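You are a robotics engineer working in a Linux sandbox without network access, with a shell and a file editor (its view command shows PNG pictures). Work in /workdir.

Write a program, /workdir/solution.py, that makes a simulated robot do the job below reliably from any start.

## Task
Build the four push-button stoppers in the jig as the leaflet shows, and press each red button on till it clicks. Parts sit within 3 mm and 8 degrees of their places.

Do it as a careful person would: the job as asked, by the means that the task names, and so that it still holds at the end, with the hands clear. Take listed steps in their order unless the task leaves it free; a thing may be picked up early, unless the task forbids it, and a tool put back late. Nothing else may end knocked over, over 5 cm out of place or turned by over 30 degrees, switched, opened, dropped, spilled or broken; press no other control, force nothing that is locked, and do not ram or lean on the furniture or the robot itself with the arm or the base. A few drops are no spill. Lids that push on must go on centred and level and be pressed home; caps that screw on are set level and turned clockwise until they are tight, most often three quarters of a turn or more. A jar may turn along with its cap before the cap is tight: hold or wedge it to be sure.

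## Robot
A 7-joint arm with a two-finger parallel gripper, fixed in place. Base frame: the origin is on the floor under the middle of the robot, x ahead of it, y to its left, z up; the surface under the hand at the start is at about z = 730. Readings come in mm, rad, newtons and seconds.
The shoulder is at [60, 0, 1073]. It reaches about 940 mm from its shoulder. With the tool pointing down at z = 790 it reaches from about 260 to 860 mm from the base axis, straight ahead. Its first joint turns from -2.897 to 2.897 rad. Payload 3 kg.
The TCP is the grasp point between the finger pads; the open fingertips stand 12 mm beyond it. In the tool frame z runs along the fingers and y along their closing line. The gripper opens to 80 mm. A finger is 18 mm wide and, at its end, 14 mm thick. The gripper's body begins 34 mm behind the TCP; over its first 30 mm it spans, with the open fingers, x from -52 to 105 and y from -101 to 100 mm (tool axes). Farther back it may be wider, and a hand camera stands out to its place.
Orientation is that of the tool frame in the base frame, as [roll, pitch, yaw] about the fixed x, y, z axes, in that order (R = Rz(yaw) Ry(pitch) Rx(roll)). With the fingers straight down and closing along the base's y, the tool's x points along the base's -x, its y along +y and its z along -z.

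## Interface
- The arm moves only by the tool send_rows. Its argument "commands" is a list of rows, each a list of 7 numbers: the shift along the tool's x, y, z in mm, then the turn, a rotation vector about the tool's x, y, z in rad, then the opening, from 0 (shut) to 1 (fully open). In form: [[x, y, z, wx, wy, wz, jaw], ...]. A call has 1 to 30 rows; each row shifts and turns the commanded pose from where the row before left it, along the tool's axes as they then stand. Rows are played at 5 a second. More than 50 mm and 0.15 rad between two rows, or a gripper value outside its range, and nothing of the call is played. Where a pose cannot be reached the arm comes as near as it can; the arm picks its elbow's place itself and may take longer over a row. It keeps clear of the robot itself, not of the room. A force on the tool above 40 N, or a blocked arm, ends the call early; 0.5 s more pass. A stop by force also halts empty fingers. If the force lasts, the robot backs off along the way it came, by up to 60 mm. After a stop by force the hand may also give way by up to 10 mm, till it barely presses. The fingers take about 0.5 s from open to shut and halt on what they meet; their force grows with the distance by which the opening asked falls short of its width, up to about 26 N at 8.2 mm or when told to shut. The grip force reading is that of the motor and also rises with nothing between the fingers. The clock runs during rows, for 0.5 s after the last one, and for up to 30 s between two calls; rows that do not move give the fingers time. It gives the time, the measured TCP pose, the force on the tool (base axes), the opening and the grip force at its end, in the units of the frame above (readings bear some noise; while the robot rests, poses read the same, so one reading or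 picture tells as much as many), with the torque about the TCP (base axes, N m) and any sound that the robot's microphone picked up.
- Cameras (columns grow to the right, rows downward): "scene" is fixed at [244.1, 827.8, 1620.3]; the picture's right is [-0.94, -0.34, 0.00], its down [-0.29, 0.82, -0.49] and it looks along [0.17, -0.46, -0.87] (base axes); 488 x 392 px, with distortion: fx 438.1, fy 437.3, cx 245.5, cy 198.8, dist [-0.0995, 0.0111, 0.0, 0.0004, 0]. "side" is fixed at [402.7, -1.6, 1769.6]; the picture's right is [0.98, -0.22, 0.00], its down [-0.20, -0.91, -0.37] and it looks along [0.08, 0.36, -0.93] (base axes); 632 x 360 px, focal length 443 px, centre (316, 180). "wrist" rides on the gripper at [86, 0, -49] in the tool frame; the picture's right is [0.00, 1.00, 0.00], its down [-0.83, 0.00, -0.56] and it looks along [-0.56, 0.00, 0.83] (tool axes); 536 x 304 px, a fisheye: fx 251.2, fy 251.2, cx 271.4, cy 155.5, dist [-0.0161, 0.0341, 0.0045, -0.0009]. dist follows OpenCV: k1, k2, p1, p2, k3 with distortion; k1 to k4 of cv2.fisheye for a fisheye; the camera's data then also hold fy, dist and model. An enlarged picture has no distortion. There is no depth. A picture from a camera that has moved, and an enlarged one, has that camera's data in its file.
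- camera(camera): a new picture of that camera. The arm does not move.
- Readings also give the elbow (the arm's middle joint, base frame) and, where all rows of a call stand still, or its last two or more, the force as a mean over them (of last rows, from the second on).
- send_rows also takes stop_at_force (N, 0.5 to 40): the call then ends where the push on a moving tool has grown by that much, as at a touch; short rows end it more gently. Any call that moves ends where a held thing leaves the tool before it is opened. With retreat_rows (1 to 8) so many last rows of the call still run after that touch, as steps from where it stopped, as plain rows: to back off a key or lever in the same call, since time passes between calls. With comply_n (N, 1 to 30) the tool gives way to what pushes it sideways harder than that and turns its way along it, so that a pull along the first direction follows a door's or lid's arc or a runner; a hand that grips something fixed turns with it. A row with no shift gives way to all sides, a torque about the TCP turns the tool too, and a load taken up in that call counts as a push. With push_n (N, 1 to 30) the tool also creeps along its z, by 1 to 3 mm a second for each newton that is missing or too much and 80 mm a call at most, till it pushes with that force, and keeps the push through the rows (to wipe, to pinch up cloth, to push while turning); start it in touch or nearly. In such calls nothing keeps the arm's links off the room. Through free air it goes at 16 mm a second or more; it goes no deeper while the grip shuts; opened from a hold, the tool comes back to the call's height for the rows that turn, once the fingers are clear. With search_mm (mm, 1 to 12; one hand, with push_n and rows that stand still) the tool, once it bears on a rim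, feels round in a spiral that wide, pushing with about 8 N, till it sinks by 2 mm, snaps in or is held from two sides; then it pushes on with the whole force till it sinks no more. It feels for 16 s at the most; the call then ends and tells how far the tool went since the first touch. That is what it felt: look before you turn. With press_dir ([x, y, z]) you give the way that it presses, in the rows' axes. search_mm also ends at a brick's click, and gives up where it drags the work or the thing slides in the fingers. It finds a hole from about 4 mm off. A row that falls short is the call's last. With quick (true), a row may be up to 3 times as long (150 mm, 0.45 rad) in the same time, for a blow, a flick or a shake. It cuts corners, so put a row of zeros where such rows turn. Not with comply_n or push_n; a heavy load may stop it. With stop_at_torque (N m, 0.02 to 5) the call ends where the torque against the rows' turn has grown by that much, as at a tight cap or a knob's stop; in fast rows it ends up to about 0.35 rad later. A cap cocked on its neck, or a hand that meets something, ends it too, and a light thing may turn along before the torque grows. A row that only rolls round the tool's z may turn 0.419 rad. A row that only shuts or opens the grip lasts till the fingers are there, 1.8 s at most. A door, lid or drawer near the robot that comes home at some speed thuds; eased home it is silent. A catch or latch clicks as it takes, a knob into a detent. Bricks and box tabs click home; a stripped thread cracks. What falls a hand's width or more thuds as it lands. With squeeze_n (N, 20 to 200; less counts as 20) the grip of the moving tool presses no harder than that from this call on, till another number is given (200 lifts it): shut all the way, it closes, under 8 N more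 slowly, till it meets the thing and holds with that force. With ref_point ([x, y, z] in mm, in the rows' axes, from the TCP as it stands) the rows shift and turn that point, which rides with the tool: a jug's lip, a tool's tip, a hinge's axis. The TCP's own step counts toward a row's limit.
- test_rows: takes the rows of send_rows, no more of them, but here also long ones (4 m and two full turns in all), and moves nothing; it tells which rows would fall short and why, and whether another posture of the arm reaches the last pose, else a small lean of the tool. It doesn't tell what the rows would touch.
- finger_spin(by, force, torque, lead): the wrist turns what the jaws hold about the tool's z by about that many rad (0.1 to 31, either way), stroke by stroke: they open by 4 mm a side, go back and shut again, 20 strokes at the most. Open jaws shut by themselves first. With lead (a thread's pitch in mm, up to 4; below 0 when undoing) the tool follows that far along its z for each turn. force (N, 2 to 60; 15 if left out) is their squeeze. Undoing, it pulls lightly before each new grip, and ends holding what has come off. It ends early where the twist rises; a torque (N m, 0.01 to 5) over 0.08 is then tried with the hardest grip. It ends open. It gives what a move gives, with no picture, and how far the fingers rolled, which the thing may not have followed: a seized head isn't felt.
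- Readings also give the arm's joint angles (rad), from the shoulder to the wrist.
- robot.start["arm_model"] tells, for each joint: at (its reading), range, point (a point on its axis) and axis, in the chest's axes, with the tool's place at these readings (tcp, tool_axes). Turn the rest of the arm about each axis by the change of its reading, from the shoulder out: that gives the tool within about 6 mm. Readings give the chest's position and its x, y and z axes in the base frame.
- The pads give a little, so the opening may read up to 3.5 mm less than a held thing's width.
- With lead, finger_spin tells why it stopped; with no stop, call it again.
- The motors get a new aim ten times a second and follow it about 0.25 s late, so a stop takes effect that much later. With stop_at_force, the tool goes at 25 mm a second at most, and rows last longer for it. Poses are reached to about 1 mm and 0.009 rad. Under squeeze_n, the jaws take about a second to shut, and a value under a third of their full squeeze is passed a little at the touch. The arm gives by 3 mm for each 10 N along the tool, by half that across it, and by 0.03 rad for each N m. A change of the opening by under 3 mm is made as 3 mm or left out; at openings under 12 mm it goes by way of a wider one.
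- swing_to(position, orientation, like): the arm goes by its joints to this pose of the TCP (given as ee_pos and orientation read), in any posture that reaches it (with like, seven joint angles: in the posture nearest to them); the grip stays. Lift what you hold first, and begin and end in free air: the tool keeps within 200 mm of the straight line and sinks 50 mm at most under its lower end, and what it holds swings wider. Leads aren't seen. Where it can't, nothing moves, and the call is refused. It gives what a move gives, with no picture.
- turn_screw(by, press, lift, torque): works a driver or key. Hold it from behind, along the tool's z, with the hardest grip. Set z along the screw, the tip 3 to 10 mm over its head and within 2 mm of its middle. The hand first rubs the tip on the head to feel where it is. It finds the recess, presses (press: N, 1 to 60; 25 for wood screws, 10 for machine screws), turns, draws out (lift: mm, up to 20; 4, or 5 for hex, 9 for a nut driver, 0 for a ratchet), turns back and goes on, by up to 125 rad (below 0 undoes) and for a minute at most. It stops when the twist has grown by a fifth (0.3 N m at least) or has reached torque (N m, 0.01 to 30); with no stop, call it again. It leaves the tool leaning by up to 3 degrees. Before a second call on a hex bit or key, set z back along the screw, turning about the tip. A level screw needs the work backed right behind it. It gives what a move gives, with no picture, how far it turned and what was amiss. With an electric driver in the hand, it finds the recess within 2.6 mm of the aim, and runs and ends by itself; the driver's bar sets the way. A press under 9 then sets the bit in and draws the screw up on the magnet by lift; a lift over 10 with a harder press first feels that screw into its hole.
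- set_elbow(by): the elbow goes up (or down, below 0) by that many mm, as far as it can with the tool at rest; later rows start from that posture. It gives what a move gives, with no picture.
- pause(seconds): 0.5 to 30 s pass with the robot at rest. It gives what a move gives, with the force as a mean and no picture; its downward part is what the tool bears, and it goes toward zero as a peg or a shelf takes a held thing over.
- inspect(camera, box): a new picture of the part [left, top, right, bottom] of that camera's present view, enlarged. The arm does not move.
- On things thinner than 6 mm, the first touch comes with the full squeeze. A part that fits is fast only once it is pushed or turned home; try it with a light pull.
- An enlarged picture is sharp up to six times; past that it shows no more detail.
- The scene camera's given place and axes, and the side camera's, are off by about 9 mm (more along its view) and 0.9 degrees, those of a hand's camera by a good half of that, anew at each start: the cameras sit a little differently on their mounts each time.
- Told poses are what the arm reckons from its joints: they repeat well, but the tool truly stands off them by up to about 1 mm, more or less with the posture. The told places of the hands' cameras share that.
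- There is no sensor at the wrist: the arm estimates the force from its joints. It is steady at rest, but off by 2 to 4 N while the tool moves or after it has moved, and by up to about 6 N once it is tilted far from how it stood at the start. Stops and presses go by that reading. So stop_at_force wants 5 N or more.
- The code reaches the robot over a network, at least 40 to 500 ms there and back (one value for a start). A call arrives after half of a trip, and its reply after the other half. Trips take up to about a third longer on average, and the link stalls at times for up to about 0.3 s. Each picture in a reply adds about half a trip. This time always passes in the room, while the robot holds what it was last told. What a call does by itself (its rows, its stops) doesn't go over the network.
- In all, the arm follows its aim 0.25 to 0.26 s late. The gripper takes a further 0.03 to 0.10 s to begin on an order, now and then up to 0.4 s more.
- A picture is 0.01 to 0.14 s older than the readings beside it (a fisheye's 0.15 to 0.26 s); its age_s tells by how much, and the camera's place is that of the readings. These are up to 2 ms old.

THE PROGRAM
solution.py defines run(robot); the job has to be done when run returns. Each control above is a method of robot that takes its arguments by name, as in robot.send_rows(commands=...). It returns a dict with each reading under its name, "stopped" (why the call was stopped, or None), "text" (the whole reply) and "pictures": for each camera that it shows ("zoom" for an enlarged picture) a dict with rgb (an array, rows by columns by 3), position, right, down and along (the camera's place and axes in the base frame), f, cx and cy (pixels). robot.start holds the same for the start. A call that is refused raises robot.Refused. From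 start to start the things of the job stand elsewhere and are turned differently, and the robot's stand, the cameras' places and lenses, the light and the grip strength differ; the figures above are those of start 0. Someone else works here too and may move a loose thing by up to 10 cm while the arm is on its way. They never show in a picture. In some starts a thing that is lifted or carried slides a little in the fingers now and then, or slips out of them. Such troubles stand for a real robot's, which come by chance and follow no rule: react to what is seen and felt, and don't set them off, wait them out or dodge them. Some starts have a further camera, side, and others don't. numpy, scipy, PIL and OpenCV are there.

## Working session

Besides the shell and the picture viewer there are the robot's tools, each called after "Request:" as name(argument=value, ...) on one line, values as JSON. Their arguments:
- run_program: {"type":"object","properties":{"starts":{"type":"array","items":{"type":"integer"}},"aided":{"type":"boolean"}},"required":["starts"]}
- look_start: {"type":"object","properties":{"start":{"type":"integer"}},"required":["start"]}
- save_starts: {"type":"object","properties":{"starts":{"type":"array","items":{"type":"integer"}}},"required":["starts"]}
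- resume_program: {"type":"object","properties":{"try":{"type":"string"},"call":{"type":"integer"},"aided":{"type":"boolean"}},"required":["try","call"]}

Start 0 reads:
clock: 0.0
ee_pos: [162.2, 369.9, 998.0]
orientation: [3.142, 0.0, -3.14]
ft_force: [0.0, 0.0, 0.0]
torque: [0.0, 0.0, 0.0]
grip_width: 79.9
grip_force: 0.1
joint angles: [1.276, -0.401, 0.026, 2.691, 0.012, 0.85, 1.29]
elbow: [43.9, -45.0, 1396.0]
chest position: [-0.0, -0.0, 1073.0]
chest axes: [[1.0, 0.0004, 0.0], [-0.0004, 1.0, 0.0], [0.0, 0.0, 1.0]]
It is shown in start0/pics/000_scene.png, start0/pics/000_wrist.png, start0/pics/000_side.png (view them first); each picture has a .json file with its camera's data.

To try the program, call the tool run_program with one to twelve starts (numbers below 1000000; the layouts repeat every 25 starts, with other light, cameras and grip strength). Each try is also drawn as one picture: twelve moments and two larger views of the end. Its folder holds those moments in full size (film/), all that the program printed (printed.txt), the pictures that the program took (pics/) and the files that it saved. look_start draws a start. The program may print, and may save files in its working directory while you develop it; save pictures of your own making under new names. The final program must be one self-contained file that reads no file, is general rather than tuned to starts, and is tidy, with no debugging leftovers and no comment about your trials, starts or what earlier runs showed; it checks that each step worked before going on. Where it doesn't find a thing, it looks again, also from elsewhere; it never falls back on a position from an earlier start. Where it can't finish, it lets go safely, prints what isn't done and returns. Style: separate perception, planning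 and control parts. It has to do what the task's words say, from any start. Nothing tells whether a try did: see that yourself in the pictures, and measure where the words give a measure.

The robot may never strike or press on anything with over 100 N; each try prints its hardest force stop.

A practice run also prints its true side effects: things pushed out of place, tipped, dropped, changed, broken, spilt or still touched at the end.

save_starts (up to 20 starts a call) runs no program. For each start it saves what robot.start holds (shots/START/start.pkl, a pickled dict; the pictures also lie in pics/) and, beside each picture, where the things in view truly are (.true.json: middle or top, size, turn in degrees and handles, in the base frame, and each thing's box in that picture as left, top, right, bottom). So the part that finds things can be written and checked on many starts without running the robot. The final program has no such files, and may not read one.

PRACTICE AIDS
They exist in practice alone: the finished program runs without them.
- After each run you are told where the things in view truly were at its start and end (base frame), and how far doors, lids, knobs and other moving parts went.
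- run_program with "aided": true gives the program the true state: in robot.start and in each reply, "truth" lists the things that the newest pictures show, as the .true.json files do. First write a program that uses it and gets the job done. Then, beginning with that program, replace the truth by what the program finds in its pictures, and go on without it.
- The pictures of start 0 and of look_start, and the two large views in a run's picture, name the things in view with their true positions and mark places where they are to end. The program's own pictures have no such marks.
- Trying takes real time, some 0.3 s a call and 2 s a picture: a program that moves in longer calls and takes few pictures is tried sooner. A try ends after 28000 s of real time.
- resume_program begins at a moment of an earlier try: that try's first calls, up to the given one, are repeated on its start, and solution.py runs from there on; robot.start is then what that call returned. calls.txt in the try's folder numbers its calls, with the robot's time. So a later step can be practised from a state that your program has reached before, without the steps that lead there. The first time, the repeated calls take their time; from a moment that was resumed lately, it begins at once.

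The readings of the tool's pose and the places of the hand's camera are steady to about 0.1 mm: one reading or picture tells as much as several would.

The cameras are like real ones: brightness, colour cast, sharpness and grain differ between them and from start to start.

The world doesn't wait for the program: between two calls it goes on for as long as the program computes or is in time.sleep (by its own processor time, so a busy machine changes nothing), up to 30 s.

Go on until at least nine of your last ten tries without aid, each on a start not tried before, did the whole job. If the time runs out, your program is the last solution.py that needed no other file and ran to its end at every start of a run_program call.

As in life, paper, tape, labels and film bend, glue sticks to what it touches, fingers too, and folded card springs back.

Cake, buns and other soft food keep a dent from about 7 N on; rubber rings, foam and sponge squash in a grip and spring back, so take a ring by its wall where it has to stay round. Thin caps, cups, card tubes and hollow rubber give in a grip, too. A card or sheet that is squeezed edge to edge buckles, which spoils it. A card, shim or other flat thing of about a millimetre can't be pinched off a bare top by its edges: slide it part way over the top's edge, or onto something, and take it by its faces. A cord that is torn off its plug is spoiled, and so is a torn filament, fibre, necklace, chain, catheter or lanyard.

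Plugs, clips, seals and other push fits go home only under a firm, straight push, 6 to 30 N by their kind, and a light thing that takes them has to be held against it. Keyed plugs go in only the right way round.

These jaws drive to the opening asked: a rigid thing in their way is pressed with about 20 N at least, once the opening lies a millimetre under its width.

```bash
cd /workdir; ls -laR . | head -50; cat start0/pics/*.json; nproc; free -g; python3 -c "import cv2, numpy, scipy; print(cv2.__version__, numpy.__version__, scipy.__version__)"
```

```text
.:
total 16
drwxr-xr-x  4 agent agent 4096 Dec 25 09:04 .
drwxr-xr-x 22 root  root  4096 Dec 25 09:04 ..
drwxr-xr-x  2 agent agent 4096 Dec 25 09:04 pics
drwxr-xr-x  3 agent agent 4096 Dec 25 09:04 start0

./pics:
total 8
drwxr-xr-x 2 agent agent 4096 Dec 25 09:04 .
drwxr-xr-x 4 agent agent 4096 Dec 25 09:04 ..

./start0:
total 12
drwxr-xr-x 3 agent agent 4096 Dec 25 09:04 .
drwxr-xr-x 4 agent agent 4096 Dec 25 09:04 ..
drwxr-xr-x 2 agent agent 4096 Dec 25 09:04 pics

./start0/pics:
total 852
drwxr-xr-x 2 agent agent   4096 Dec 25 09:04 .
drwxr-xr-x 3 agent agent   4096 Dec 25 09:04 ..
-rw-r--r-- 1 agent agent    272 Jan  1  1970 000_scene.json
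-rw-r--r-- 1 agent agent 309964 Jan  1  1970 000_scene.png
-rw-r--r-- 1 agent agent    195 Jan  1  1970 000_side.json
-rw-r--r-- 1 agent agent 315624 Jan  1  1970 000_side.png
-rw-r--r-- 1 agent agent    270 Jan  1  1970 000_wrist.json
-rw-r--r-- 1 agent agent 218174 Jan  1  1970 000_wrist.png
{"position": [244.1, 827.8, 1620.3], "right": [-0.9411, -0.3382, 0.0], "down": [-0.2944, 0.8192, -0.4922], "along": [0.1664, -0.4632, -0.8705], "f": 438.1, "cx": 245.5, "cy": 198.8, "fy": 437.3, "dist": [-0.0995, 0.0111, 0.0, 0.0004, 0], "model": "radial", "age_s": 0.029}{"position": [402.7, -1.6, 1769.6], "right": [0.9766, -0.2151, 0.0], "down": [-0.1998, -0.9071, -0.3704], "along": [0.0797, 0.3617, -0.9289], "f": 442.8, "cx": 316.0, "cy": 180.0, "age_s": 0.044}{"position": [76.1, 370.0, 1047.0], "right": [-0.0018, 1.0, -0.0005], "down": [0.8269, 0.0017, 0.5623], "along": [0.5623, 0.0006, -0.8269], "f": 251.2, "cx": 271.4, "cy": 155.5, "fy": 251.2, "dist": [-0.0161, 0.0341, 0.0045, -0.0009], "model": "fisheye", "age_s": 0.227}2
               total        used        free      shared  buff/cache   available
Mem:               3           0           3           0           0           3
Swap:              0           0           0
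4.12.0 2.3.5 1.16.1
```

View /workdir/start0/pics/000_scene.png

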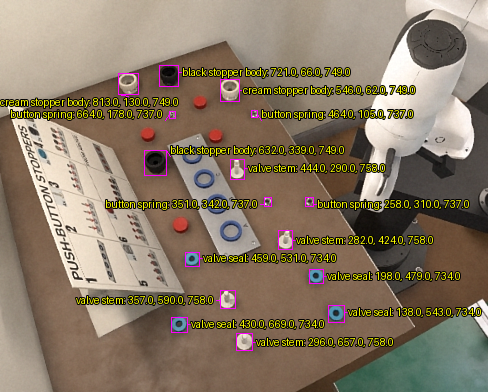

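View /workdir/start0/pics/000_wrist.png

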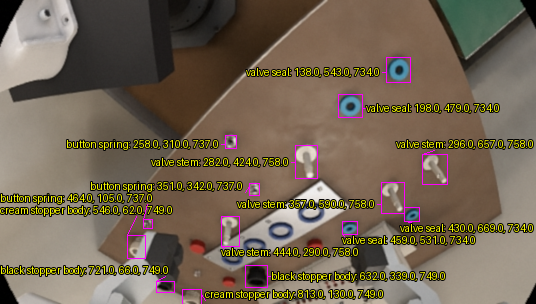

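View /workdir/start0/pics/000_side.png

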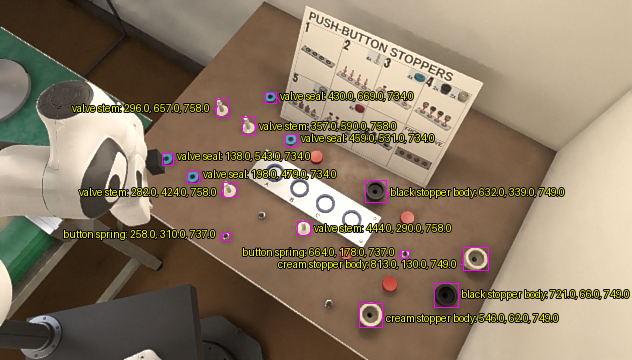

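Request:
save_starts(starts=[0,1,2,3,4,5,6,7,8,9,10,11])

```text
shots/0: start.pkl, pics/000_scene.true.json, pics/000_wrist.true.json, pics/000_side.true.json
shots/1: start.pkl, pics/000_scene.true.json, pics/000_wrist.true.json, pics/000_side.true.json
shots/2: start.pkl, pics/000_scene.true.json, pics/000_wrist.true.json, pics/000_side.true.json
shots/3: start.pkl, pics/000_scene.true.json, pics/000_wrist.true.json, pics/000_side.true.json
shots/4: start.pkl, pics/000_scene.true.json, pics/000_wrist.true.json, pics/000_side.true.json
shots/5: start.pkl, pics/000_scene.true.json, pics/000_wrist.true.json, pics/000_side.true.json
shots/6: start.pkl, pics/000_scene.true.json, pics/000_wrist.true.json, pics/000_side.true.json
shots/7: start.pkl, pics/000_scene.true.json, pics/000_wrist.true.json, pics/000_side.true.json
shots/8: start.pkl, pics/000_scene.true.json, pics/000_wrist.true.json, pics/000_side.true.json
shots/9: start.pkl, pics/000_scene.true.json, pics/000_wrist.true.json, pics/000_side.true.json
shots/10: start.pkl, pics/000_scene.true.json, pics/000_wrist.true.json, pics/000_side.true.json
shots/11: start.pkl, pics/000_scene.true.json, pics/000_wrist.true.json, pics/000_side.true.json
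```

```bash
cd /workdir; ls -R shots | head -60; cat shots/0/pics/*side.true.json
```

```text
shots:
0
1
10
11
2
3
4
5
6
7
8
9

shots/0:
pics
start.pkl

shots/0/pics:
000_scene.json
000_scene.png
000_scene.true.json
000_side.json
000_side.png
000_side.true.json
000_wrist.json
000_wrist.png
000_wrist.true.json

shots/1:
pics
start.pkl

shots/1/pics:
000_scene.json
000_scene.png
000_scene.true.json
000_side.json
000_side.png
000_side.true.json
000_wrist.json
000_wrist.png
000_wrist.true.json

shots/10:
pics
start.pkl

shots/10/pics:
000_scene.json
000_scene.png
000_scene.true.json
000_side.json
000_side.png
000_side.true.json
000_wrist.json
000_wrist.png
000_wrist.true.json

shots/11:
{"time_s": 0.0, "things": [{"name": "valve stem", "centre": [357.0, 590.0, 758.0], "size": [32.0, 32.0, 56.0], "yaw": -42.0, "tilt": 0, "foot_top_z": [730.0, 786.0], "box": [242, 117, 255, 134]}, {"name": "valve seal", "centre": [430.0, 669.0, 734.0], "size": [30.0, 30.0, 9.0], "yaw": -120.0, "tilt": 0, "foot_top_z": [730.0, 739.0], "box": [265, 92, 276, 103]}, {"name": "cream stopper body", "centre": [813.0, 130.0, 749.0], "size": [50.0, 50.0, 38.0], "yaw": -165.0, "tilt": 0, "foot_top_z": [730.0, 768.0], "box": [463, 247, 488, 270]}, {"name": "button spring", "centre": [258.0, 310.0, 737.0], "size": [16.0, 16.0, 14.0], "yaw": -58.0, "tilt": 0, "foot_top_z": [730.0, 743.0], "box": [222, 232, 230, 240]}, {"name": "valve stem", "centre": [296.0, 657.0, 758.0], "size": [32.0, 32.0, 56.0], "yaw": 26.0, "tilt": 0, "foot_top_z": [730.0, 786.0], "box": [216, 99, 228, 116]}, {"name": "valve seal", "centre": [459.0, 531.0, 734.0], "size": [30.0, 30.0, 9.0], "yaw": -71.0, "tilt": 0, "foot_top_z": [730.0, 739.0], "box": [285, 134, 297, 146]}, {"name": "black stopper body", "centre": [721.0, 66.0, 749.0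], "size": [50.0, 50.0, 38.0], "yaw": 72.0, "tilt": 0, "foot_top_z": [730.0, 768.0], "box": [434, 283, 458, 307]}, {"name": "button spring", "centre": [664.0, 178.0, 737.0], "size": [16.0, 16.0, 14.0], "yaw": -172.0, "tilt": 0, "foot_top_z": [730.0, 743.0], "box": [401, 250, 409, 258]}, {"name": "valve stem", "centre": [444.0, 290.0, 758.0], "size": [32.0, 32.0, 56.0], "yaw": 174.0, "tilt": 0, "foot_top_z": [730.0, 786.0], "box": [297, 221, 310, 235]}, {"name": "valve seal", "centre": [198.0, 479.0, 734.0], "size": [30.0, 30.0, 9.0], "yaw": 156.0, "tilt": 0, "foot_top_z": [730.0, 739.0], "box": [187, 171, 199, 183]}, {"name": "black stopper body", "centre": [632.0, 339.0, 749.0], "size": [50.0, 50.0, 38.0], "yaw": 25.0, "tilt": 0, "foot_top_z": [730.0, 768.0], "box": [365, 180, 386, 202]}, {"name": "button spring", "centre": [351.0, 342.0, 737.0], "size": [16.0, 16.0, 14.0], "yaw": -41.0, "tilt": 0, "foot_top_z": [730.0, 743.0]}, {"name": "valve stem", "centre": [282.0, 424.0, 758.0], "size": [32.0, 32.0, 56.0], "yaw": 54.0, "tilt": 0, "foot_top_z": [730.0, 786.0], "box": [223, 182, 236, 197]}, {"name": "valve seal", "centre": [138.0, 543.0, 734.0], "size": [30.0, 30.0, 9.0], "yaw": -73.0, "tilt": 0, "foot_top_z": [730.0, 739.0], "box": [162, 153, 173, 165]}, {"name": "cream stopper body", "centre": [546.0, 62.0, 749.0], "size": [50.0, 50.0, 38.0], "yaw": 38.0, "tilt": 0, "foot_top_z": [730.0, 768.0], "box": [359, 303, 382, 327]}, {"name": "button spring", "centre": [464.0, 105.0, 737.0], "size": [16.0, 16.0, 14.0], "yaw": 72.0, "tilt": 0, "foot_top_z": [730.0, 743.0]}]}
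```

```bash
cd /workdir; cat > /tmp/m.py <<'E'
import pickle, cv2, numpy as np
d=pickle.load(open('shots/0/start.pkl','rb'))
for k,v in d.items():
    if k=='pictures':
        for c,p in v.items(): print(c,{a:(b if a!='rgb' else b.shape) for a,b in p.items()})
    else: print(k,v)
ims=[]
for s in range(12):
    d=pickle.load(open(f'shots/{s}/start.pkl','rb'))
    print(s,d['ee_pos'],d['orientation'],{c:(p['rgb'].shape,p['position'],round(p['f'])) for c,p in d['pictures'].items()})
    im=d['pictures']['scene']['rgb']
    ims.append(cv2.resize(im,(488,392)))
M=np.vstack([np.hstack(ims[i*4:i*4+4]) for i in range(3)])
cv2.imwrite('/tmp/scenes.png',M[...,::-1])
E
python3 /tmp/m.py
```

```text
stopped None
text clock: 0.0
ee_pos: [162.2, 369.9, 998.0]
orientation: [3.142, 0.0, -3.14]
ft_force: [0.0, 0.0, 0.0]
torque: [0.0, 0.0, 0.0]
grip_width: 79.9
grip_force: 0.1
joint angles: [1.276, -0.401, 0.026, 2.691, 0.012, 0.85, 1.29]
elbow: [43.9, -45.0, 1396.0]
chest position: [-0.0, -0.0, 1073.0]
chest axes: [[1.0, 0.0004, 0.0], [-0.0004, 1.0, 0.0], [0.0, 0.0, 1.0]]
clock 0.0
ee_pos [162.2, 369.9, 998.0]
orientation [3.142, 0.0, -3.14]
ft_force [0.0, 0.0, 0.0]
torque [0.0, 0.0, 0.0]
grip_width 79.9
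grip_force 0.1
joint angles [1.276, -0.401, 0.026, 2.691, 0.012, 0.85, 1.29]
elbow [43.9, -45.0, 1396.0]
chest position [-0.0, -0.0, 1073.0]
chest axes [[1.0, 0.0004, 0.0], [-0.0004, 1.0, 0.0], [0.0, 0.0, 1.0]]
scene {'position': array([ 244.1,  827.8, 1620.3]), 'right': array([-0.9411, -0.3382,  0.    ]), 'down': array([-0.2944,  0.8192, -0.4922]), 'along': array([ 0.1664, -0.4632, -0.8705]), 'f': 438.1, 'cx': 245.5, 'cy': 198.8, 'fy': 437.3, 'dist': array([-0.0995,  0.0111,  0.    ,  0.0004,  0.    ]), 'model': 'radial', 'age_s': 0.029, 'rgb': (392, 488, 3)}
wrist {'position': array([  76.1,  370. , 1047. ]), 'right': array([-1.8e-03,  1.0e+00, -5.0e-04]), 'down': array([0.8269, 0.0017, 0.5623]), 'along': array([ 5.623e-01,  6.000e-04, -8.269e-01]), 'f': 251.2, 'cx': 271.4, 'cy': 155.5, 'fy': 251.2, 'dist': array([-0.0161,  0.0341,  0.0045, -0.0009]), 'model': 'fisheye', 'age_s': 0.227, 'rgb': (304, 536, 3)}
side {'position': array([ 4.0270e+02, -1.6000e+00,  1.7696e+03]), 'right': array([ 0.9766, -0.2151,  0.    ]), 'down': array([-0.1998, -0.9071, -0.3704]), 'along': array([ 0.0797,  0.3617, -0.9289]), 'f': 442.8, 'cx': 316.0, 'cy': 180.0, 'age_s': 0.044, 'rgb': (360, 632, 3)}
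arm_model {'at': [1.27618, -0.40143, 0.02531, 2.69182, 0.01309, 0.85067, 1.2898], 'range': [[-2.86234, 2.86234], [-1.72788, 1.72788], [-2.86234, 2.86234], [0.10472, 3.03687], [-2.86234, 2.86234], [-0.57596, 3.12414], [-3.64774, 2.07694]], 'point': [[60.0, 0.0, 0.0], [60.0, 0.0, 0.0], [24.1, -118.2, 290.9], [44.2, -44.9, 323.1], [137.9, 285.2, 132.1], [137.9, 285.2, 132.1], [162.3, 369.8, 25.1]], 'axis': [[0.0, 0.0, 1.0], [-0.9569, 0.2903, 0.0], [-0.1134, -0.374, 0.9205], [-0.9634, 0.2679, -0.0099], [0.2078, 0.7228, -0.6591], [-0.9611, 0.2761, -0.0001], [0.0003, 0.0005, -1.0]], 'slides': [False, False, False, False, False, False, False], 'tcp': [162.3, 369.9, -74.9], 'tool_axes': [[-1.0, -0.0013, -0.0003], [-0.0013, 1.0, 0.0005], [0.0003, 0.0005, -1.0]]}
0 [162.2, 369.9, 998.0] [3.142, 0.0, -3.14] {'scene': ((392, 488, 3), array([ 244.1,  827.8, 1620.3]), 438), 'wrist': ((304, 536, 3), array([  76.1,  370. , 1047. ]), 251), 'side': ((360, 632, 3), array([ 4.0270e+02, -1.6000e+00,  1.7696e+03]), 443)}
1 [99.6, 370.3, 979.6] [3.141, 0.0, -3.14] {'scene': ((392, 488, 3), array([  41.6,  853. , 1589. ]), 388), 'wrist': ((304, 536, 3), array([  13.4,  370.3, 1028.4]), 251), 'side': ((360, 632, 3), array([-522.3,  505.5, 1143.7]), 494)}
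2 [162.6, 406.1, 1008.7] [3.141, 0.0, -3.141] {'scene': ((392, 488, 3), array([  39.9,  894.5, 1407.5]), 376), 'wrist': ((304, 536, 3), array([  76.2,  406.2, 1057.5]), 251), 'side': ((360, 632, 3), array([ 543.7,    7.9, 1706.9]), 314)}
3 [537.3, 19.4, 1059.6] [-3.141, 0.0, 3.14] {'scene': ((392, 488, 3), array([  68.8,  370.2, 1464.4]), 430), 'wrist': ((304, 536, 3), array([ 451.3,   19.4, 1108.5]), 251), 'side': ((360, 632, 3), array([ 352.6, -258.2, 1816.1]), 440)}
4 [473.2, 211.1, 981.7] [3.142, 0.0, -3.141] {'scene': ((392, 488, 3), array([-167.3,  506.7, 1514.6]), 407), 'wrist': ((304, 536, 3), array([ 387.4,  211.2, 1030.4]), 251), 'side': ((360, 632, 3), array([ 406.3,  907. , 1624. ]), 494)}
5 [519.7, 208.0, 996.2] [-3.142, 0.0, 3.142] {'scene': ((392, 488, 3), array([ -24.2,  788.4, 1465.7]), 422), 'wrist': ((304, 536, 3), array([ 433.5,  208. , 1045.3]), 251), 'side': ((360, 632, 3), array([-745.2,  776.9, 1910.8]), 494)}
6 [533.3, 88.8, 972.4] [-3.142, 0.0, -3.139] {'scene': ((392, 488, 3), array([-289.3,  315.1, 1436.3]), 482), 'wrist': ((304, 536, 3), array([ 447.1,   88.7, 1021.2]), 251), 'side': ((360, 632, 3), array([ 296.6,  867. , 1573.7]), 447)}
7 [483.3, -44.2, 989.9] [3.141, 0.0, 3.141] {'scene': ((392, 488, 3), array([-299.8,  260. , 1453.3]), 480), 'wrist': ((304, 536, 3), array([ 397. ,  -43.8, 1039.2]), 251), 'side': ((360, 632, 3), array([-242.9,  948.7, 1666.8]), 494)}
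8 [191.0, 378.9, 979.8] [-3.142, 0.0, 3.142] {'scene': ((392, 488, 3), array([ 109.9,  971.7, 1414.6]), 406), 'wrist': ((304, 536, 3), array([ 105. ,  378.9, 1029. ]), 251), 'side': ((360, 632, 3), array([ 214. ,  107.2, 1814.4]), 494)}
9 [483.4, 40.6, 985.0] [3.142, 0.0, 3.142] {'scene': ((392, 488, 3), array([-336.6,  313. , 1437.1]), 443), 'wrist': ((304, 536, 3), array([ 397.6,   41. , 1034. ]), 251), 'side': ((360, 632, 3), array([ -42.7,  839.2, 1377.9]), 438)}
10 [481.1, 164.6, 983.3] [-3.141, 0.002, -3.14] {'scene': ((392, 488, 3), array([-322.9,  261.6, 1486.3]), 482), 'wrist': ((304, 536, 3), array([ 394.8,  164.5, 1032. ]), 251), 'side': ((360, 632, 3), array([ 145.7,  960.5, 1538.2]), 490)}
11 [475.1, 97.7, 1047.9] [-3.141, 0.0, -3.142] {'scene': ((392, 488, 3), array([ -28.3,  683.6, 1577.1]), 393), 'wrist': ((304, 536, 3), array([ 389.1,   97.5, 1096.8]), 251), 'side': ((360, 632, 3), array([-533.7,  598.2, 2212.7]), 494)}
```

View /tmp/scenes.png

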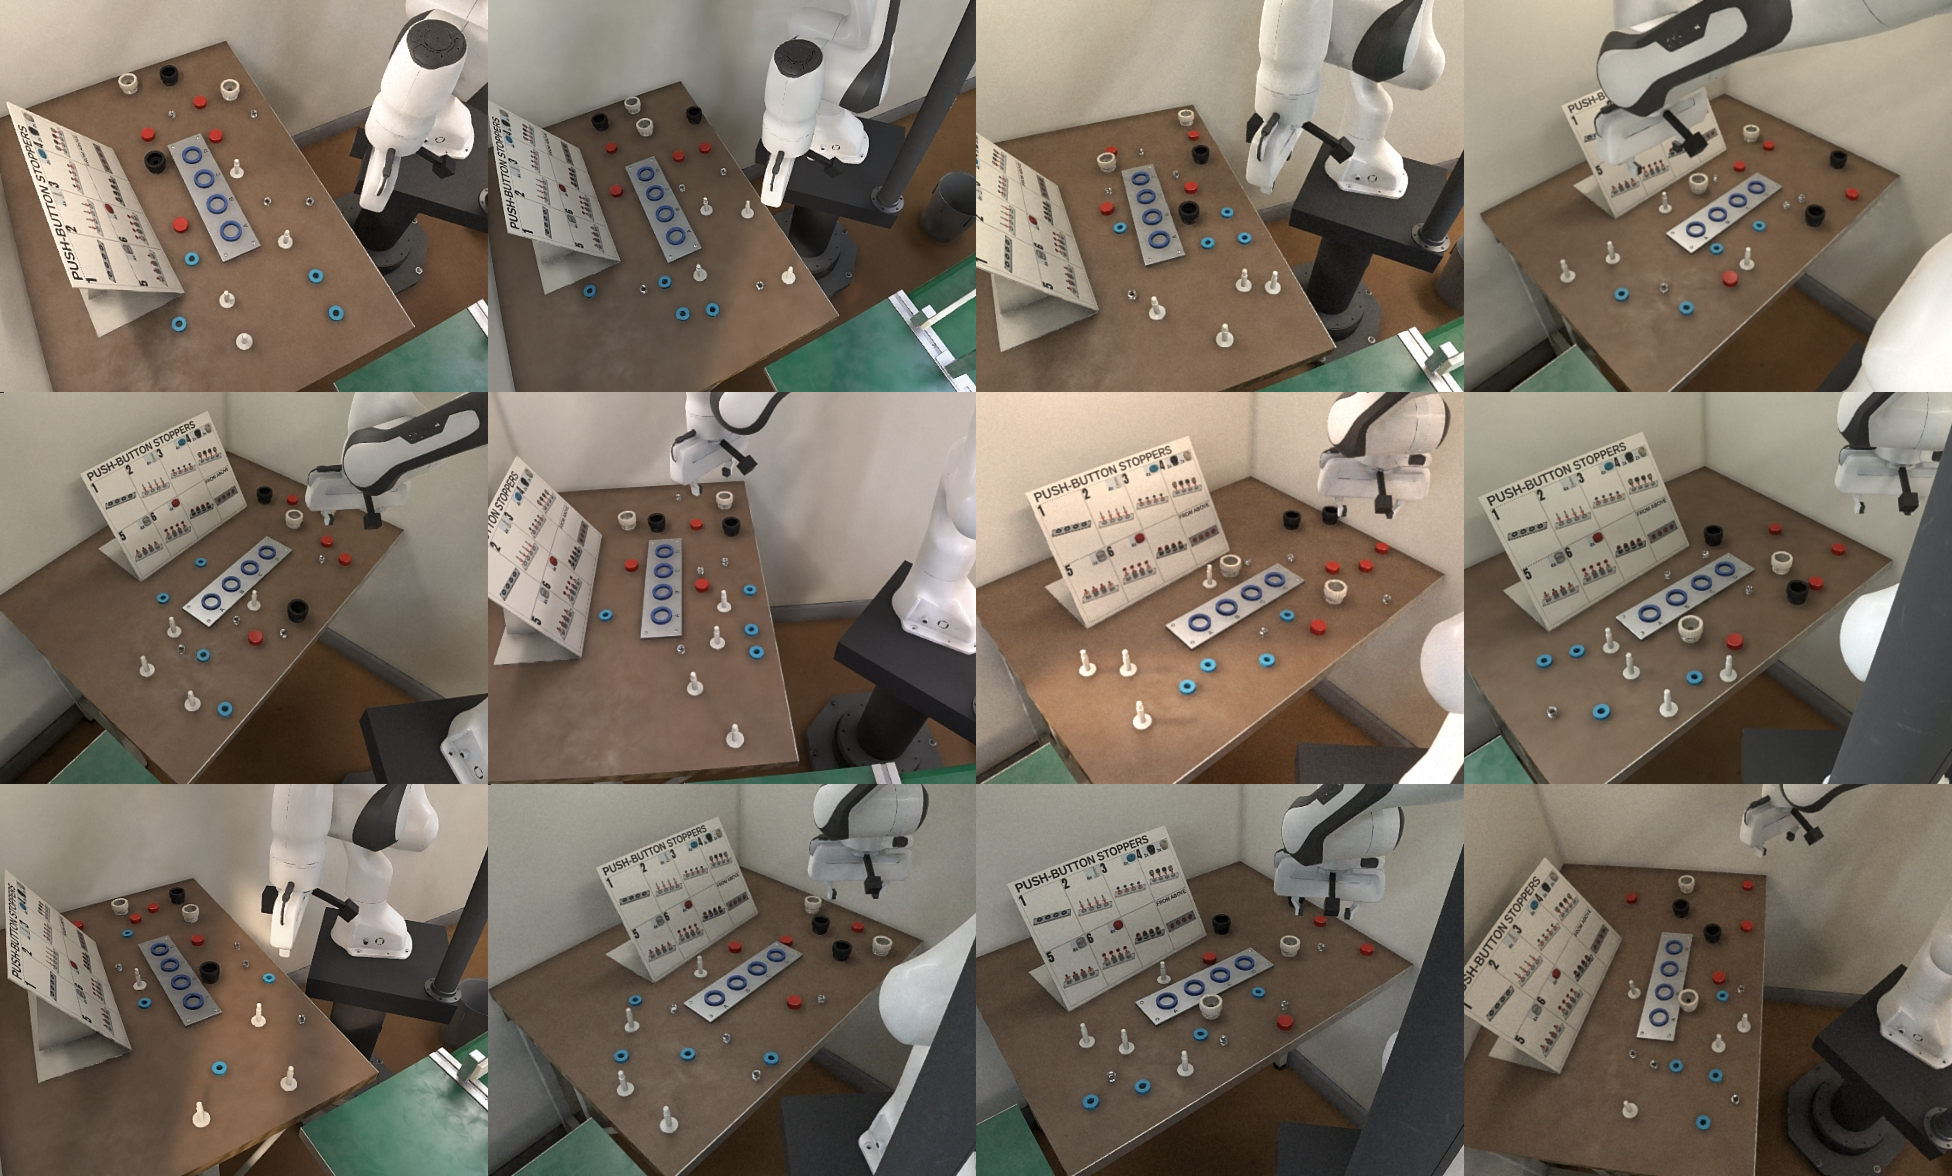

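```bash
cd /workdir; cat > solution.py <<'E'
import numpy as np, cv2
def run(robot):
    r=robot.inspect(camera="side", box=[275,0,505,195])
    print(r['text']); print({k:(v if k!='rgb' else v.shape) for k,v in r['pictures']['zoom'].items()})
    r=robot.inspect(camera="side", box=[290,10,390,80])
    r=robot.inspect(camera="side", box=[380,40,490,130])
    r=robot.inspect(camera="side", box=[275,65,385,150])
    r=robot.inspect(camera="side", box=[360,100,470,190])
    r=robot.inspect(camera="side", box=[245,150,390,260])
    print(r.keys())
    print(robot.start.get('truth'))
    print([m for m in dir(robot) if not m.startswith('_')])
E
```

```text
(no output)
```

Request:
run_program(starts=[0], aided=true)

```text
start 0: the program ran to its end; ended at 1 s after 6 calls; force stops 0; side effects: none; picture: runs/002_start0/film.png
truly, at the start (base frame, mm): valve stem middle [357.0, 590.0, 758.0], turned -42.0 degrees; valve seal middle [430.0, 669.0, 734.0], turned -120.0 degrees; cream stopper body middle [813.0, 130.0, 749.0], turned -165.0 degrees; button spring middle [258.0, 310.0, 737.0], turned -58.0 degrees; valve stem middle [296.0, 657.0, 758.0], turned 26.0 degrees; valve seal middle [459.0, 531.0, 734.0], turned -71.0 degrees; black stopper body middle [721.0, 66.0, 749.0], turned 72.0 degrees; button spring middle [664.0, 178.0, 737.0], turned -172.0 degrees; valve stem middle [444.0, 290.0, 758.0], turned 174.0 degrees; valve seal middle [198.0, 479.0, 734.0], turned 156.0 degrees; black stopper body middle [632.0, 339.0, 749.0], turned 25.0 degrees; button spring middle [351.0, 342.0, 737.0], turned -41.0 degrees; valve stem middle [282.0, 424.0, 758.0], turned 54.0 degrees; valve seal middle [138.0, 543.0, 734.0], turned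 -73.0 degrees; cream stopper body middle [546.0, 62.0, 749.0], turned 38.0 degrees; button spring middle [464.0, 105.0, 737.0], turned 72.0 degrees
truly, at the end (base frame, mm): valve stem middle [357.0, 590.0, 758.0], turned -42.0 degrees; valve seal middle [430.0, 669.0, 734.0], turned -120.0 degrees; cream stopper body middle [813.0, 130.0, 749.0], turned -165.0 degrees; button spring middle [258.0, 310.0, 737.0], turned -58.0 degrees; valve stem middle [296.0, 657.0, 758.0], turned 26.0 degrees; valve seal middle [459.0, 531.0, 734.0], turned -71.0 degrees; black stopper body middle [721.0, 66.0, 749.0], turned 72.0 degrees; button spring middle [664.0, 178.0, 737.0], turned -172.0 degrees; valve stem middle [444.0, 290.0, 758.0], turned 174.0 degrees; valve seal middle [198.0, 479.0, 734.0], turned 156.0 degrees; black stopper body middle [632.0, 339.0, 749.0], turned 25.0 degrees; button spring middle [351.0, 342.0, 737.0], turned -41.0 degrees; valve stem middle [282.0, 424.0, 758.0], turned 54.0 degrees; valve seal middle [138.0, 543.0, 734.0], turned -73.0 degrees; cream stopper body middle [546.0, 62.0, 749.0], turned 38.0 degrees; button spring middle [464.0, 105.0, 737.0], turned 72.0 degrees
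0797,  0.3617, -0.9289]), 'f': 817.5, 'cx': 179.4, 'cy': 332.3, 'age_s': 0.021, 'rgb': (360, 632, 3)}
dict_keys(['stopped', 'text', '3.27 times; it has an f, cx and cy of its own', 'truth', 'pictures'])
[{'name': 'valve stem', 'centre': [357.0, 590.0, 758.0], 'size': [32.0, 32.0, 56.0], 'yaw': -42.0, 'tilt': 0, 'foot_top_z': [730.0, 786.0]}, {'name': 'valve seal', 'centre': [430.0, 669.0, 734.0], 'size': [30.0, 30.0, 9.0], 'yaw': -120.0, 'tilt': 0, 'foot_top_z': [730.0, 739.0]}, {'name': 'cream stopper body', 'centre': [813.0, 130.0, 749.0], 'size': [50.0, 50.0, 38.0], 'yaw': -165.0, 'tilt': 0, 'foot_top_z': [730.0, 768.0]}, {'name': 'button spring', 'centre': [258.0, 310.0, 737.0], 'size': [16.0, 16.0, 14.0], 'yaw': -58.0, 'tilt': 0, 'foot_top_z': [730.0, 743.0]}, {'name': 'valve stem', 'centre': [296.0, 657.0, 758.0], 'size': [32.0, 32.0, 56.0], 'yaw': 26.0, 'tilt': 0, 'foot_top_z': [730.0, 786.0]}, {'name': 'valve seal', 'centre': [459.0, 531.0, 734.0], 'size': [30.0, 30.0, 9.0], 'yaw': -71.0, 'tilt': 0, 'foot_top_z': [730.0, 739.0]}, {'name': 'black stopper body', 'centre': [721.0, 66.0, 749.0], 'size': [50.0, 50.0, 38.0], 'yaw': 72.0, 'tilt': 0, 'foot_top_z': [730.0, 768.0]}, {'name': 'button spring', 'centre': [664.0, 178.0, 737.0], 'size': [16.0, 16.0, 14.0], 'yaw': -172.0, 'tilt': 0, 'foot_top_z': [730.0, 743.0]}, {'name': 'valve stem', 'centre': [444.0, 290.0, 758.0], 'size': [32.0, 32.0, 56.0], 'yaw': 174.0, 'tilt': 0, 'foot_top_z': [730.0, 786.0]}, {'name': 'valve seal', 'centre': [198.0, 479.0, 734.0], 'size': [30.0, 30.0, 9.0], 'yaw': 156.0, 'tilt': 0, 'foot_top_z': [730.0, 739.0]}, {'name': 'black stopper body', 'centre': [632.0, 339.0, 749.0], 'size': [50.0, 50.0, 38.0], 'yaw': 25.0, 'tilt': 0, 'foot_top_z': [730.0, 768.0]}, {'name': 'button spring', 'centre':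 [351.0, 342.0, 737.0], 'size': [16.0, 16.0, 14.0], 'yaw': -41.0, 'tilt': 0, 'foot_top_z': [730.0, 743.0]}, {'name': 'valve stem', 'centre': [282.0, 424.0, 758.0], 'size': [32.0, 32.0, 56.0], 'yaw': 54.0, 'tilt': 0, 'foot_top_z': [730.0, 786.0]}, {'name': 'valve seal', 'centre': [138.0, 543.0, 734.0], 'size': [30.0, 30.0, 9.0], 'yaw': -73.0, 'tilt': 0, 'foot_top_z': [730.0, 739.0]}, {'name': 'cream stopper body', 'centre': [546.0, 62.0, 749.0], 'size': [50.0, 50.0, 38.0], 'yaw': 38.0, 'tilt': 0, 'foot_top_z': [730.0, 768.0]}, {'name': 'button spring', 'centre': [464.0, 105.0, 737.0], 'size': [16.0, 16.0, 14.0], 'yaw': 72.0, 'tilt': 0, 'foot_top_z': [730.0, 743.0]}]
['Refused', 'start']
```

```bash
cd /workdir; ls -R runs | head -60; head -c 1500 runs/002_start0/printed.txt; cat runs/002_start0/calls.txt
```

```text
runs:
002_start0

runs/002_start0:
calls.txt
film
film.png
pics
printed.txt
solution.py

runs/002_start0/film:
00_0s.png
01_0s.png
02_0s.png
03_0s.png
04_0s.png
05_0s.png
06_1s.png
07_1s.png
08_1s.png
09_1s.png
10_1s.png
11_1s.png

runs/002_start0/pics:
000_scene.json
000_scene.png
000_side.json
000_side.png
000_wrist.json
000_wrist.png
001_zoom.json
001_zoom.png
002_zoom.json
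002_zoom.png
003_zoom.json
003_zoom.png
004_zoom.json
004_zoom.png
005_zoom.json
005_zoom.png
006_zoom.json
006_zoom.png
1.85 times; it has an f, cx and cy of its own
{'position': array([ 4.0270e+02, -1.6000e+00,  1.7696e+03]), 'right': array([ 0.9766, -0.2151,  0.    ]), 'down': array([-0.1998, -0.9071, -0.3704]), 'along': array([ 0.0797,  0.3617, -0.9289]), 'f': 817.5, 'cx': 179.4, 'cy': 332.3, 'age_s': 0.021, 'rgb': (360, 632, 3)}
dict_keys(['stopped', 'text', '3.27 times; it has an f, cx and cy of its own', 'truth', 'pictures'])
[{'name': 'valve stem', 'centre': [357.0, 590.0, 758.0], 'size': [32.0, 32.0, 56.0], 'yaw': -42.0, 'tilt': 0, 'foot_top_z': [730.0, 786.0]}, {'name': 'valve seal', 'centre': [430.0, 669.0, 734.0], 'size': [30.0, 30.0, 9.0], 'yaw': -120.0, 'tilt': 0, 'foot_top_z': [730.0, 739.0]}, {'name': 'cream stopper body', 'centre': [813.0, 130.0, 749.0], 'size': [50.0, 50.0, 38.0], 'yaw': -165.0, 'tilt': 0, 'foot_top_z': [730.0, 768.0]}, {'name': 'button spring', 'centre': [258.0, 310.0, 737.0], 'size': [16.0, 16.0, 14.0], 'yaw': -58.0, 'tilt': 0, 'foot_top_z': [730.0, 743.0]}, {'name': 'valve stem', 'centre': [296.0, 657.0, 758.0], 'size': [32.0, 32.0, 56.0], 'yaw': 26.0, 'tilt': 0, 'foot_top_z': [730.0, 786.0]}, {'name': 'valve seal', 'centre': [459.0, 531.0, 734.0], 'size': [30.0, 30.0, 9.0], 'yaw': -71.0, 'tilt': 0, 'foot_top_z': [730.0, 739.0]}, {'name': 'black stopper body', 'centre': [721.0, 66.0, 749.0], 'size': [50.0, 50.0, 38.0], 'yaw': 72.0, 'tilt': 0, 'foot_top_z': [730.0, 768.0]}, {'name': 'button spring', 'centre': [664.0, 178.0, 737.0], 'size': [16.0, 16.0, 14.0]1 0.1 s inspect
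2 0.3 s inspect
3 0.6 s inspect
4 0.8 s inspect
5 1.0 s inspect
6 1.3 s inspect
```

View /workdir/runs/002_start0/pics/001_zoom.png

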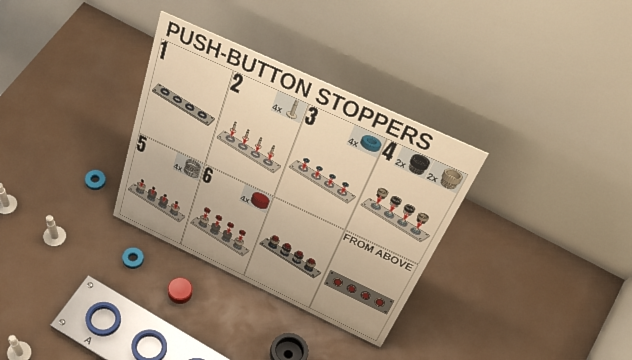

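```bash
cd /workdir/runs/002_start0/pics; python3 -c "
import cv2,numpy as np
I=[cv2.imread(f'00{i}_zoom.png') for i in (2,3,4,5)]
M=np.vstack([np.hstack(I[:2]),np.hstack(I[2:])]); cv2.imwrite('/tmp/a.png',cv2.resize(M,None,fx=1.5,fy=1.5,interpolation=cv2.INTER_CUBIC))"
```

```text
(no output)
```

View /tmp/a.png

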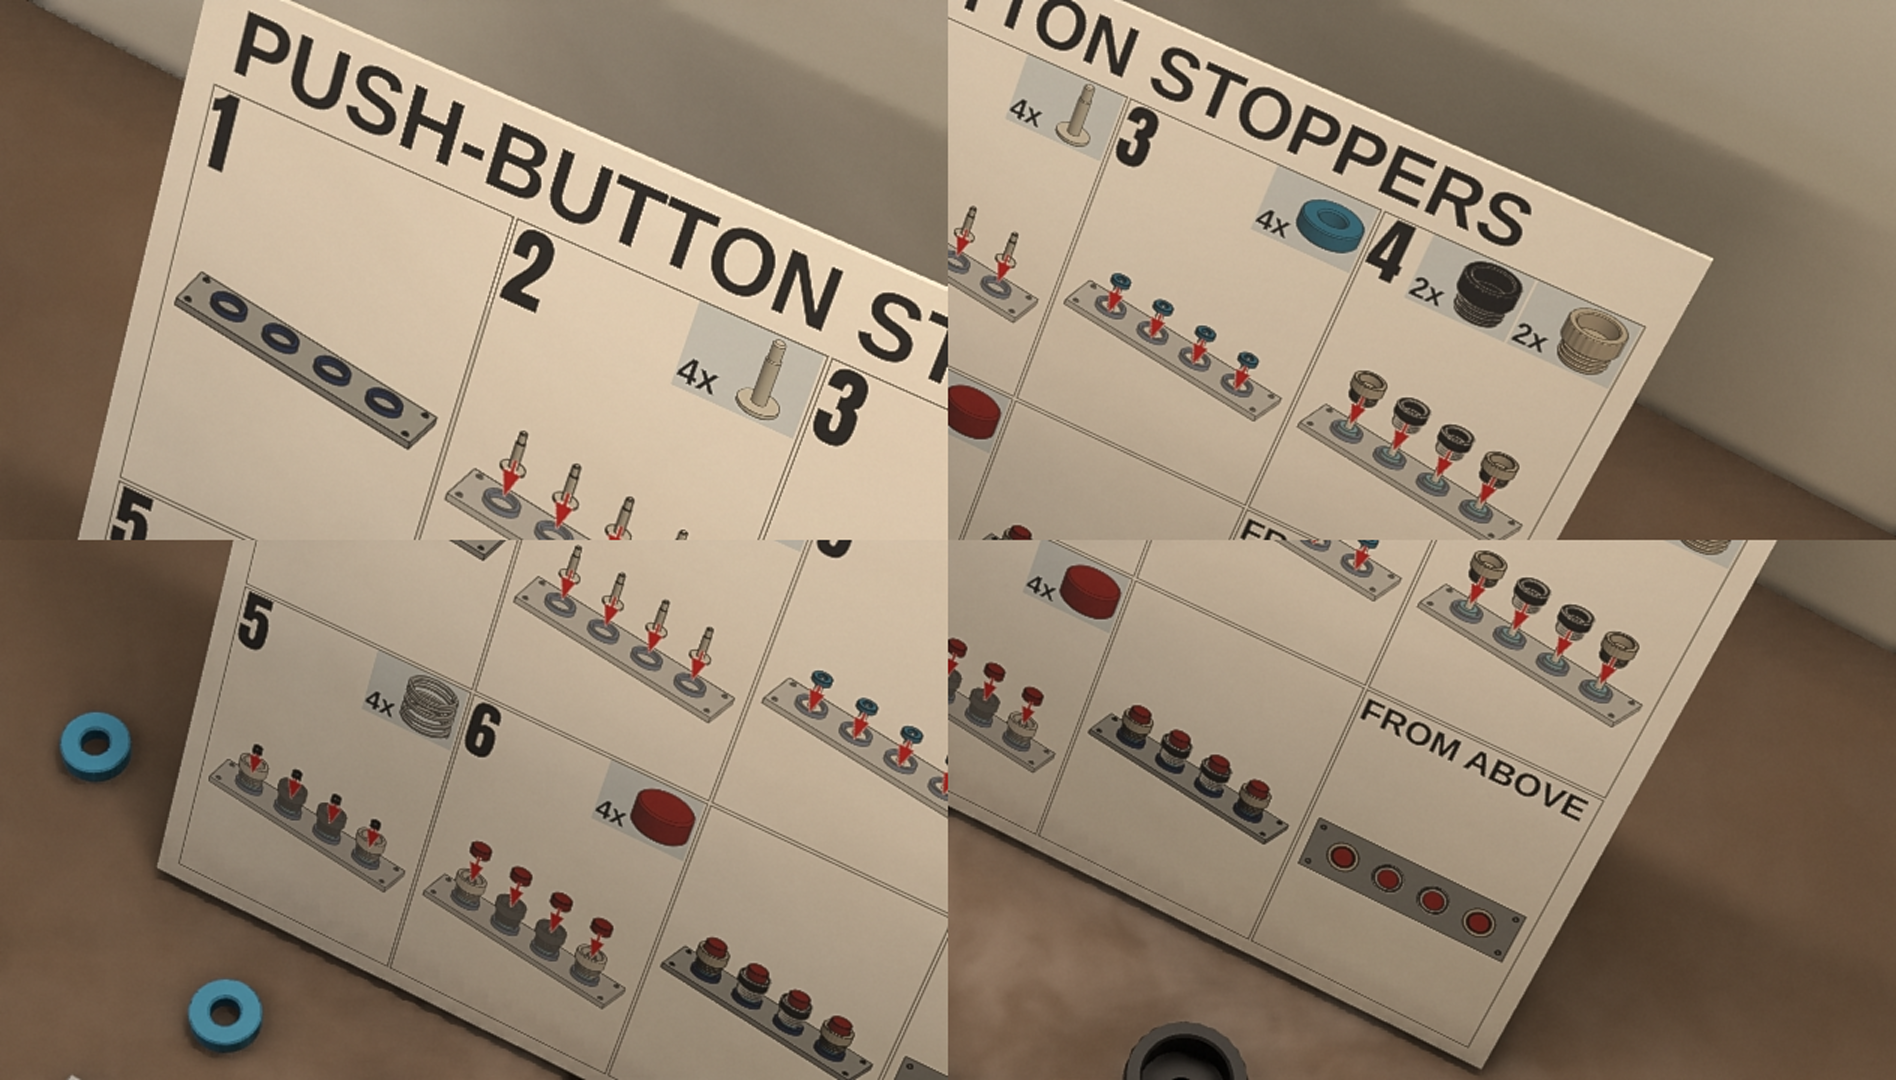

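```bash
cd /workdir; mkdir -p dev; cat > dev/base.py <<'E'
import numpy as np, cv2, pickle
from scipy.spatial.transform import Rotation as Rot
def RofO(o): return Rot.from_euler('xyz',o).as_matrix()
def down(yaw,pitch=0.0):
    # camera looks out along azimuth yaw; pitch>0 tilts the fingers outward
    return Rot.from_euler('z',yaw).as_matrix()@Rot.from_euler('y',-pitch).as_matrix()@np.diag([-1.,1,-1])
class Arm:
    def __init__(s,robot):
        s.r=robot; s.last=robot.start; s.p=np.array(robot.start['ee_pos'],float); s.R=RofO(robot.start['orientation']); s.jaw=min(1,robot.start['grip_width']/80); s.log=[]
    def go(s,p,R=None,jaw=None,step=45,rstep=0.14,extra=1,**kw):
        p=np.array(p,float); R=s.R if R is None else R
        if jaw is not None: s.jaw=jaw
        rv=Rot.from_matrix(s.R.T@R).as_rotvec()
        n=max(1,int(np.ceil(max(np.linalg.norm(p-s.p)/step,np.linalg.norm(rv)/rstep))))
        rows=[];Rc=s.R;d=(p-s.p)/n
        for i in range(n):
            rows.append([*(Rc.T@d),*(rv/n),s.jaw]); Rc=Rc@Rot.from_rotvec(rv/n).as_matrix()
        rows+= [[0,0,0,0,0,0,s.jaw]]*extra
        for i in range(0,len(rows),30):
            s.last=s.r.send_rows(commands=[[float(x) for x in r] for r in rows[i:i+30]],**kw)
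            if s.last['stopped']: break
        s.p=p;s.R=R
        l=s.last
        e=np.array(l['ee_pos'])-p; er=Rot.from_matrix(RofO(l['orientation'])@R.T).as_rotvec()
        print('go',np.round(p,1),'err',np.round(e,2),np.round(er,4),'F',l['ft_force'],'w',l['grip_width'],l['grip_force'],l['stopped'],'t',l['clock'],list(l.get('pictures',{}).keys()))
        if l['stopped']:
            s.p=np.array(l['ee_pos'],float); s.R=RofO(l['orientation'])
        return l
    def pic(s,box=None,cam='wrist'):
        r=s.r.camera(camera=cam) if box is None else s.r.inspect(camera=cam,box=[float(b) for b in box])
        p=r['pictures'][cam if box is None else 'zoom']
        s.log.append(dict(pic=p,ee=s.last['ee_pos'],o=s.last['orientation'],q=s.last['joint angles'],truth=r.get('truth'),box=box,w=s.last['grip_width']))
        return p
    def save(s): pickle.dump(s.log,open('log.pkl','wb'))
E
cat dev/base.py > solution.py; cat >> solution.py <<'E'
def run(robot):
    a=Arm(robot)
    yaw=np.radians(55)
    l=a.go([400,300,980],down(yaw)); print(l['text'])
    a.pic()
    a.go([480,370,900]); a.pic(); a.pic([180,80,360,230])
    a.go([480,370,830]); a.pic(); a.pic([220,120,320,200])
    a.go([444,290,830]); a.pic(); a.pic([200,130,340,230])
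    a.go([351,342,830]); a.go([351,342,780]); a.pic(); a.pic([226,170,316,230])
    a.go([351,342,830]); a.go([459,531,830],down(np.radians(0))); a.go([459,531,800]);a.pic(); a.pic([226,150,316,210])
    a.go([459,531,850]); a.go([546,62,850]); a.go([546,62,810]);a.pic(); a.pic([200,130,340,230])
    a.go([546,62,850],jaw=0.0,extra=4);a.pic(); a.pic([200,220,340,304])
    a.pic(cam='scene'); a.pic(cam='side')
    for l in a.log: print([ (t['name'],t['centre']) for t in l['truth']] if l['truth'] else None)
    a.save()
E
```

```text
(no output)
```

Request:
run_program(starts=[0], aided=true)

```text
start 0: the program ran to its end; ended at 25 s after 30 calls; force stops 0; side effects: none; picture: runs/003_start0/film.png
truly, at the start (base frame, mm): valve stem middle [357.0, 590.0, 758.0], turned -42.0 degrees; valve seal middle [430.0, 669.0, 734.0], turned -120.0 degrees; cream stopper body middle [813.0, 130.0, 749.0], turned -165.0 degrees; button spring middle [258.0, 310.0, 737.0], turned -58.0 degrees; valve stem middle [296.0, 657.0, 758.0], turned 26.0 degrees; valve seal middle [459.0, 531.0, 734.0], turned -71.0 degrees; black stopper body middle [721.0, 66.0, 749.0], turned 72.0 degrees; button spring middle [664.0, 178.0, 737.0], turned -172.0 degrees; valve stem middle [444.0, 290.0, 758.0], turned 174.0 degrees; valve seal middle [198.0, 479.0, 734.0], turned 156.0 degrees; black stopper body middle [632.0, 339.0, 749.0], turned 25.0 degrees; button spring middle [351.0, 342.0, 737.0], turned -41.0 degrees; valve stem middle [282.0, 424.0, 758.0], turned 54.0 degrees; valve seal middle [138.0, 543.0, 734.0], turned -73.0 degrees; cream stopper body middle [546.0, 62.0, 749.0], turned 38.0 degrees; button spring middle [464.0, 105.0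, 737.0], turned 72.0 degrees
truly, at the end (base frame, mm): valve stem middle [357.0, 590.0, 758.0], turned -42.0 degrees; valve seal middle [430.0, 669.0, 734.0], turned -120.0 degrees; cream stopper body middle [813.0, 130.0, 749.0], turned -165.0 degrees; button spring middle [258.0, 310.0, 737.0], turned -58.0 degrees; valve stem middle [296.0, 657.0, 758.0], turned 26.0 degrees; valve seal middle [459.0, 531.0, 734.0], turned -71.0 degrees; black stopper body middle [721.0, 66.0, 749.0], turned 72.0 degrees; button spring middle [664.0, 178.0, 737.0], turned -172.0 degrees; valve stem middle [444.0, 290.0, 758.0], turned 174.0 degrees; valve seal middle [198.0, 479.0, 734.0], turned 156.0 degrees; black stopper body middle [632.0, 339.0, 749.0], turned 25.0 degrees; button spring middle [351.0, 342.0, 737.0], turned -41.0 degrees; valve stem middle [282.0, 424.0, 758.0], turned 54.0 degrees; valve seal middle [138.0, 543.0, 734.0], turned -73.0 degrees; cream stopper body middle [546.0, 62.0, 749.0], turned 38.0 degrees; button spring middle [464.0, 105.0, 737.0], turned 72.0 degrees
('valve stem', [296.0, 657.0, 758.0]), ('valve seal', [459.0, 531.0, 734.0]), ('black stopper body', [721.0, 66.0, 749.0]), ('button spring', [664.0, 178.0, 737.0]), ('valve stem', [444.0, 290.0, 758.0]), ('valve seal', [198.0, 479.0, 734.0]), ('black stopper body', [632.0, 339.0, 749.0]), ('button spring', [351.0, 342.0, 737.0]), ('valve stem', [282.0, 424.0, 758.0]), ('valve seal', [138.0, 543.0, 734.0]), ('cream stopper body', [546.0, 62.0, 749.0]), ('button spring', [464.0, 105.0, 737.0])]
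[('valve stem', [357.0, 590.0, 758.0]), ('valve seal', [430.0, 669.0, 734.0]), ('cream stopper body', [813.0, 130.0, 749.0]), ('button spring', [258.0, 310.0, 737.0]), ('valve stem', [296.0, 657.0, 758.0]), ('valve seal', [459.0, 531.0, 734.0]), ('black stopper body', [721.0, 66.0, 749.0]), ('button spring', [664.0, 178.0, 737.0]), ('valve stem', [444.0, 290.0, 758.0]), ('valve seal', [198.0, 479.0, 734.0]), ('black stopper body', [632.0, 339.0, 749.0]), ('button spring', [351.0, 342.0, 737.0]), ('valve stem', [282.0, 424.0, 758.0]), ('valve seal', [138.0, 543.0, 734.0]), ('cream stopper body', [546.0, 62.0, 749.0]), ('button spring', [464.0, 105.0, 737.0])]
[('valve stem', [357.0, 590.0, 758.0]), ('valve seal', [430.0, 669.0, 734.0]), ('cream stopper body', [813.0, 130.0, 749.0]), ('button spring', [258.0, 310.0, 737.0]), ('valve stem', [296.0, 657.0, 758.0]), ('valve seal', [459.0, 531.0, 734.0]), ('black stopper body', [721.0, 66.0, 749.0]), ('button spring', [664.0, 178.0, 737.0]), ('valve stem', [444.0, 290.0, 758.0]), ('valve seal', [198.0, 479.0, 734.0]), ('black stopper body', [632.0, 339.0, 749.0]), ('button spring', [351.0, 342.0, 737.0]), ('valve stem', [282.0, 424.0, 758.0]), ('valve seal', [138.0, 543.0, 734.0]), ('cream stopper body', [546.0, 62.0, 749.0]), ('button spring', [464.0, 105.0, 737.0])]
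[('valve stem', [357.0, 590.0, 758.0]), ('valve seal', [430.0, 669.0, 734.0]), ('cream stopper body', [813.0, 130.0, 749.0]), ('button spring', [258.0, 310.0, 737.0]), ('valve stem', [296.0, 657.0, 758.0]), ('valve seal', [459.0, 531.0, 734.0]), ('black stopper body', [721.0, 66.0, 749.0]), ('button spring', [664.0, 178.0, 737.0]), ('valve stem', [444.0, 290.0, 758.0]), ('valve seal', [198.0, 479.0, 734.0]), ('black stopper body', [632.0, 339.0, 749.0]), ('button spring', [351.0, 342.0, 737.0]), ('valve stem', [282.0, 424.0, 758.0]), ('valve seal', [138.0, 543.0, 734.0]), ('cream stopper body', [546.0, 62.0, 749.0]), ('button spring', [464.0, 105.0, 737.0])]
```

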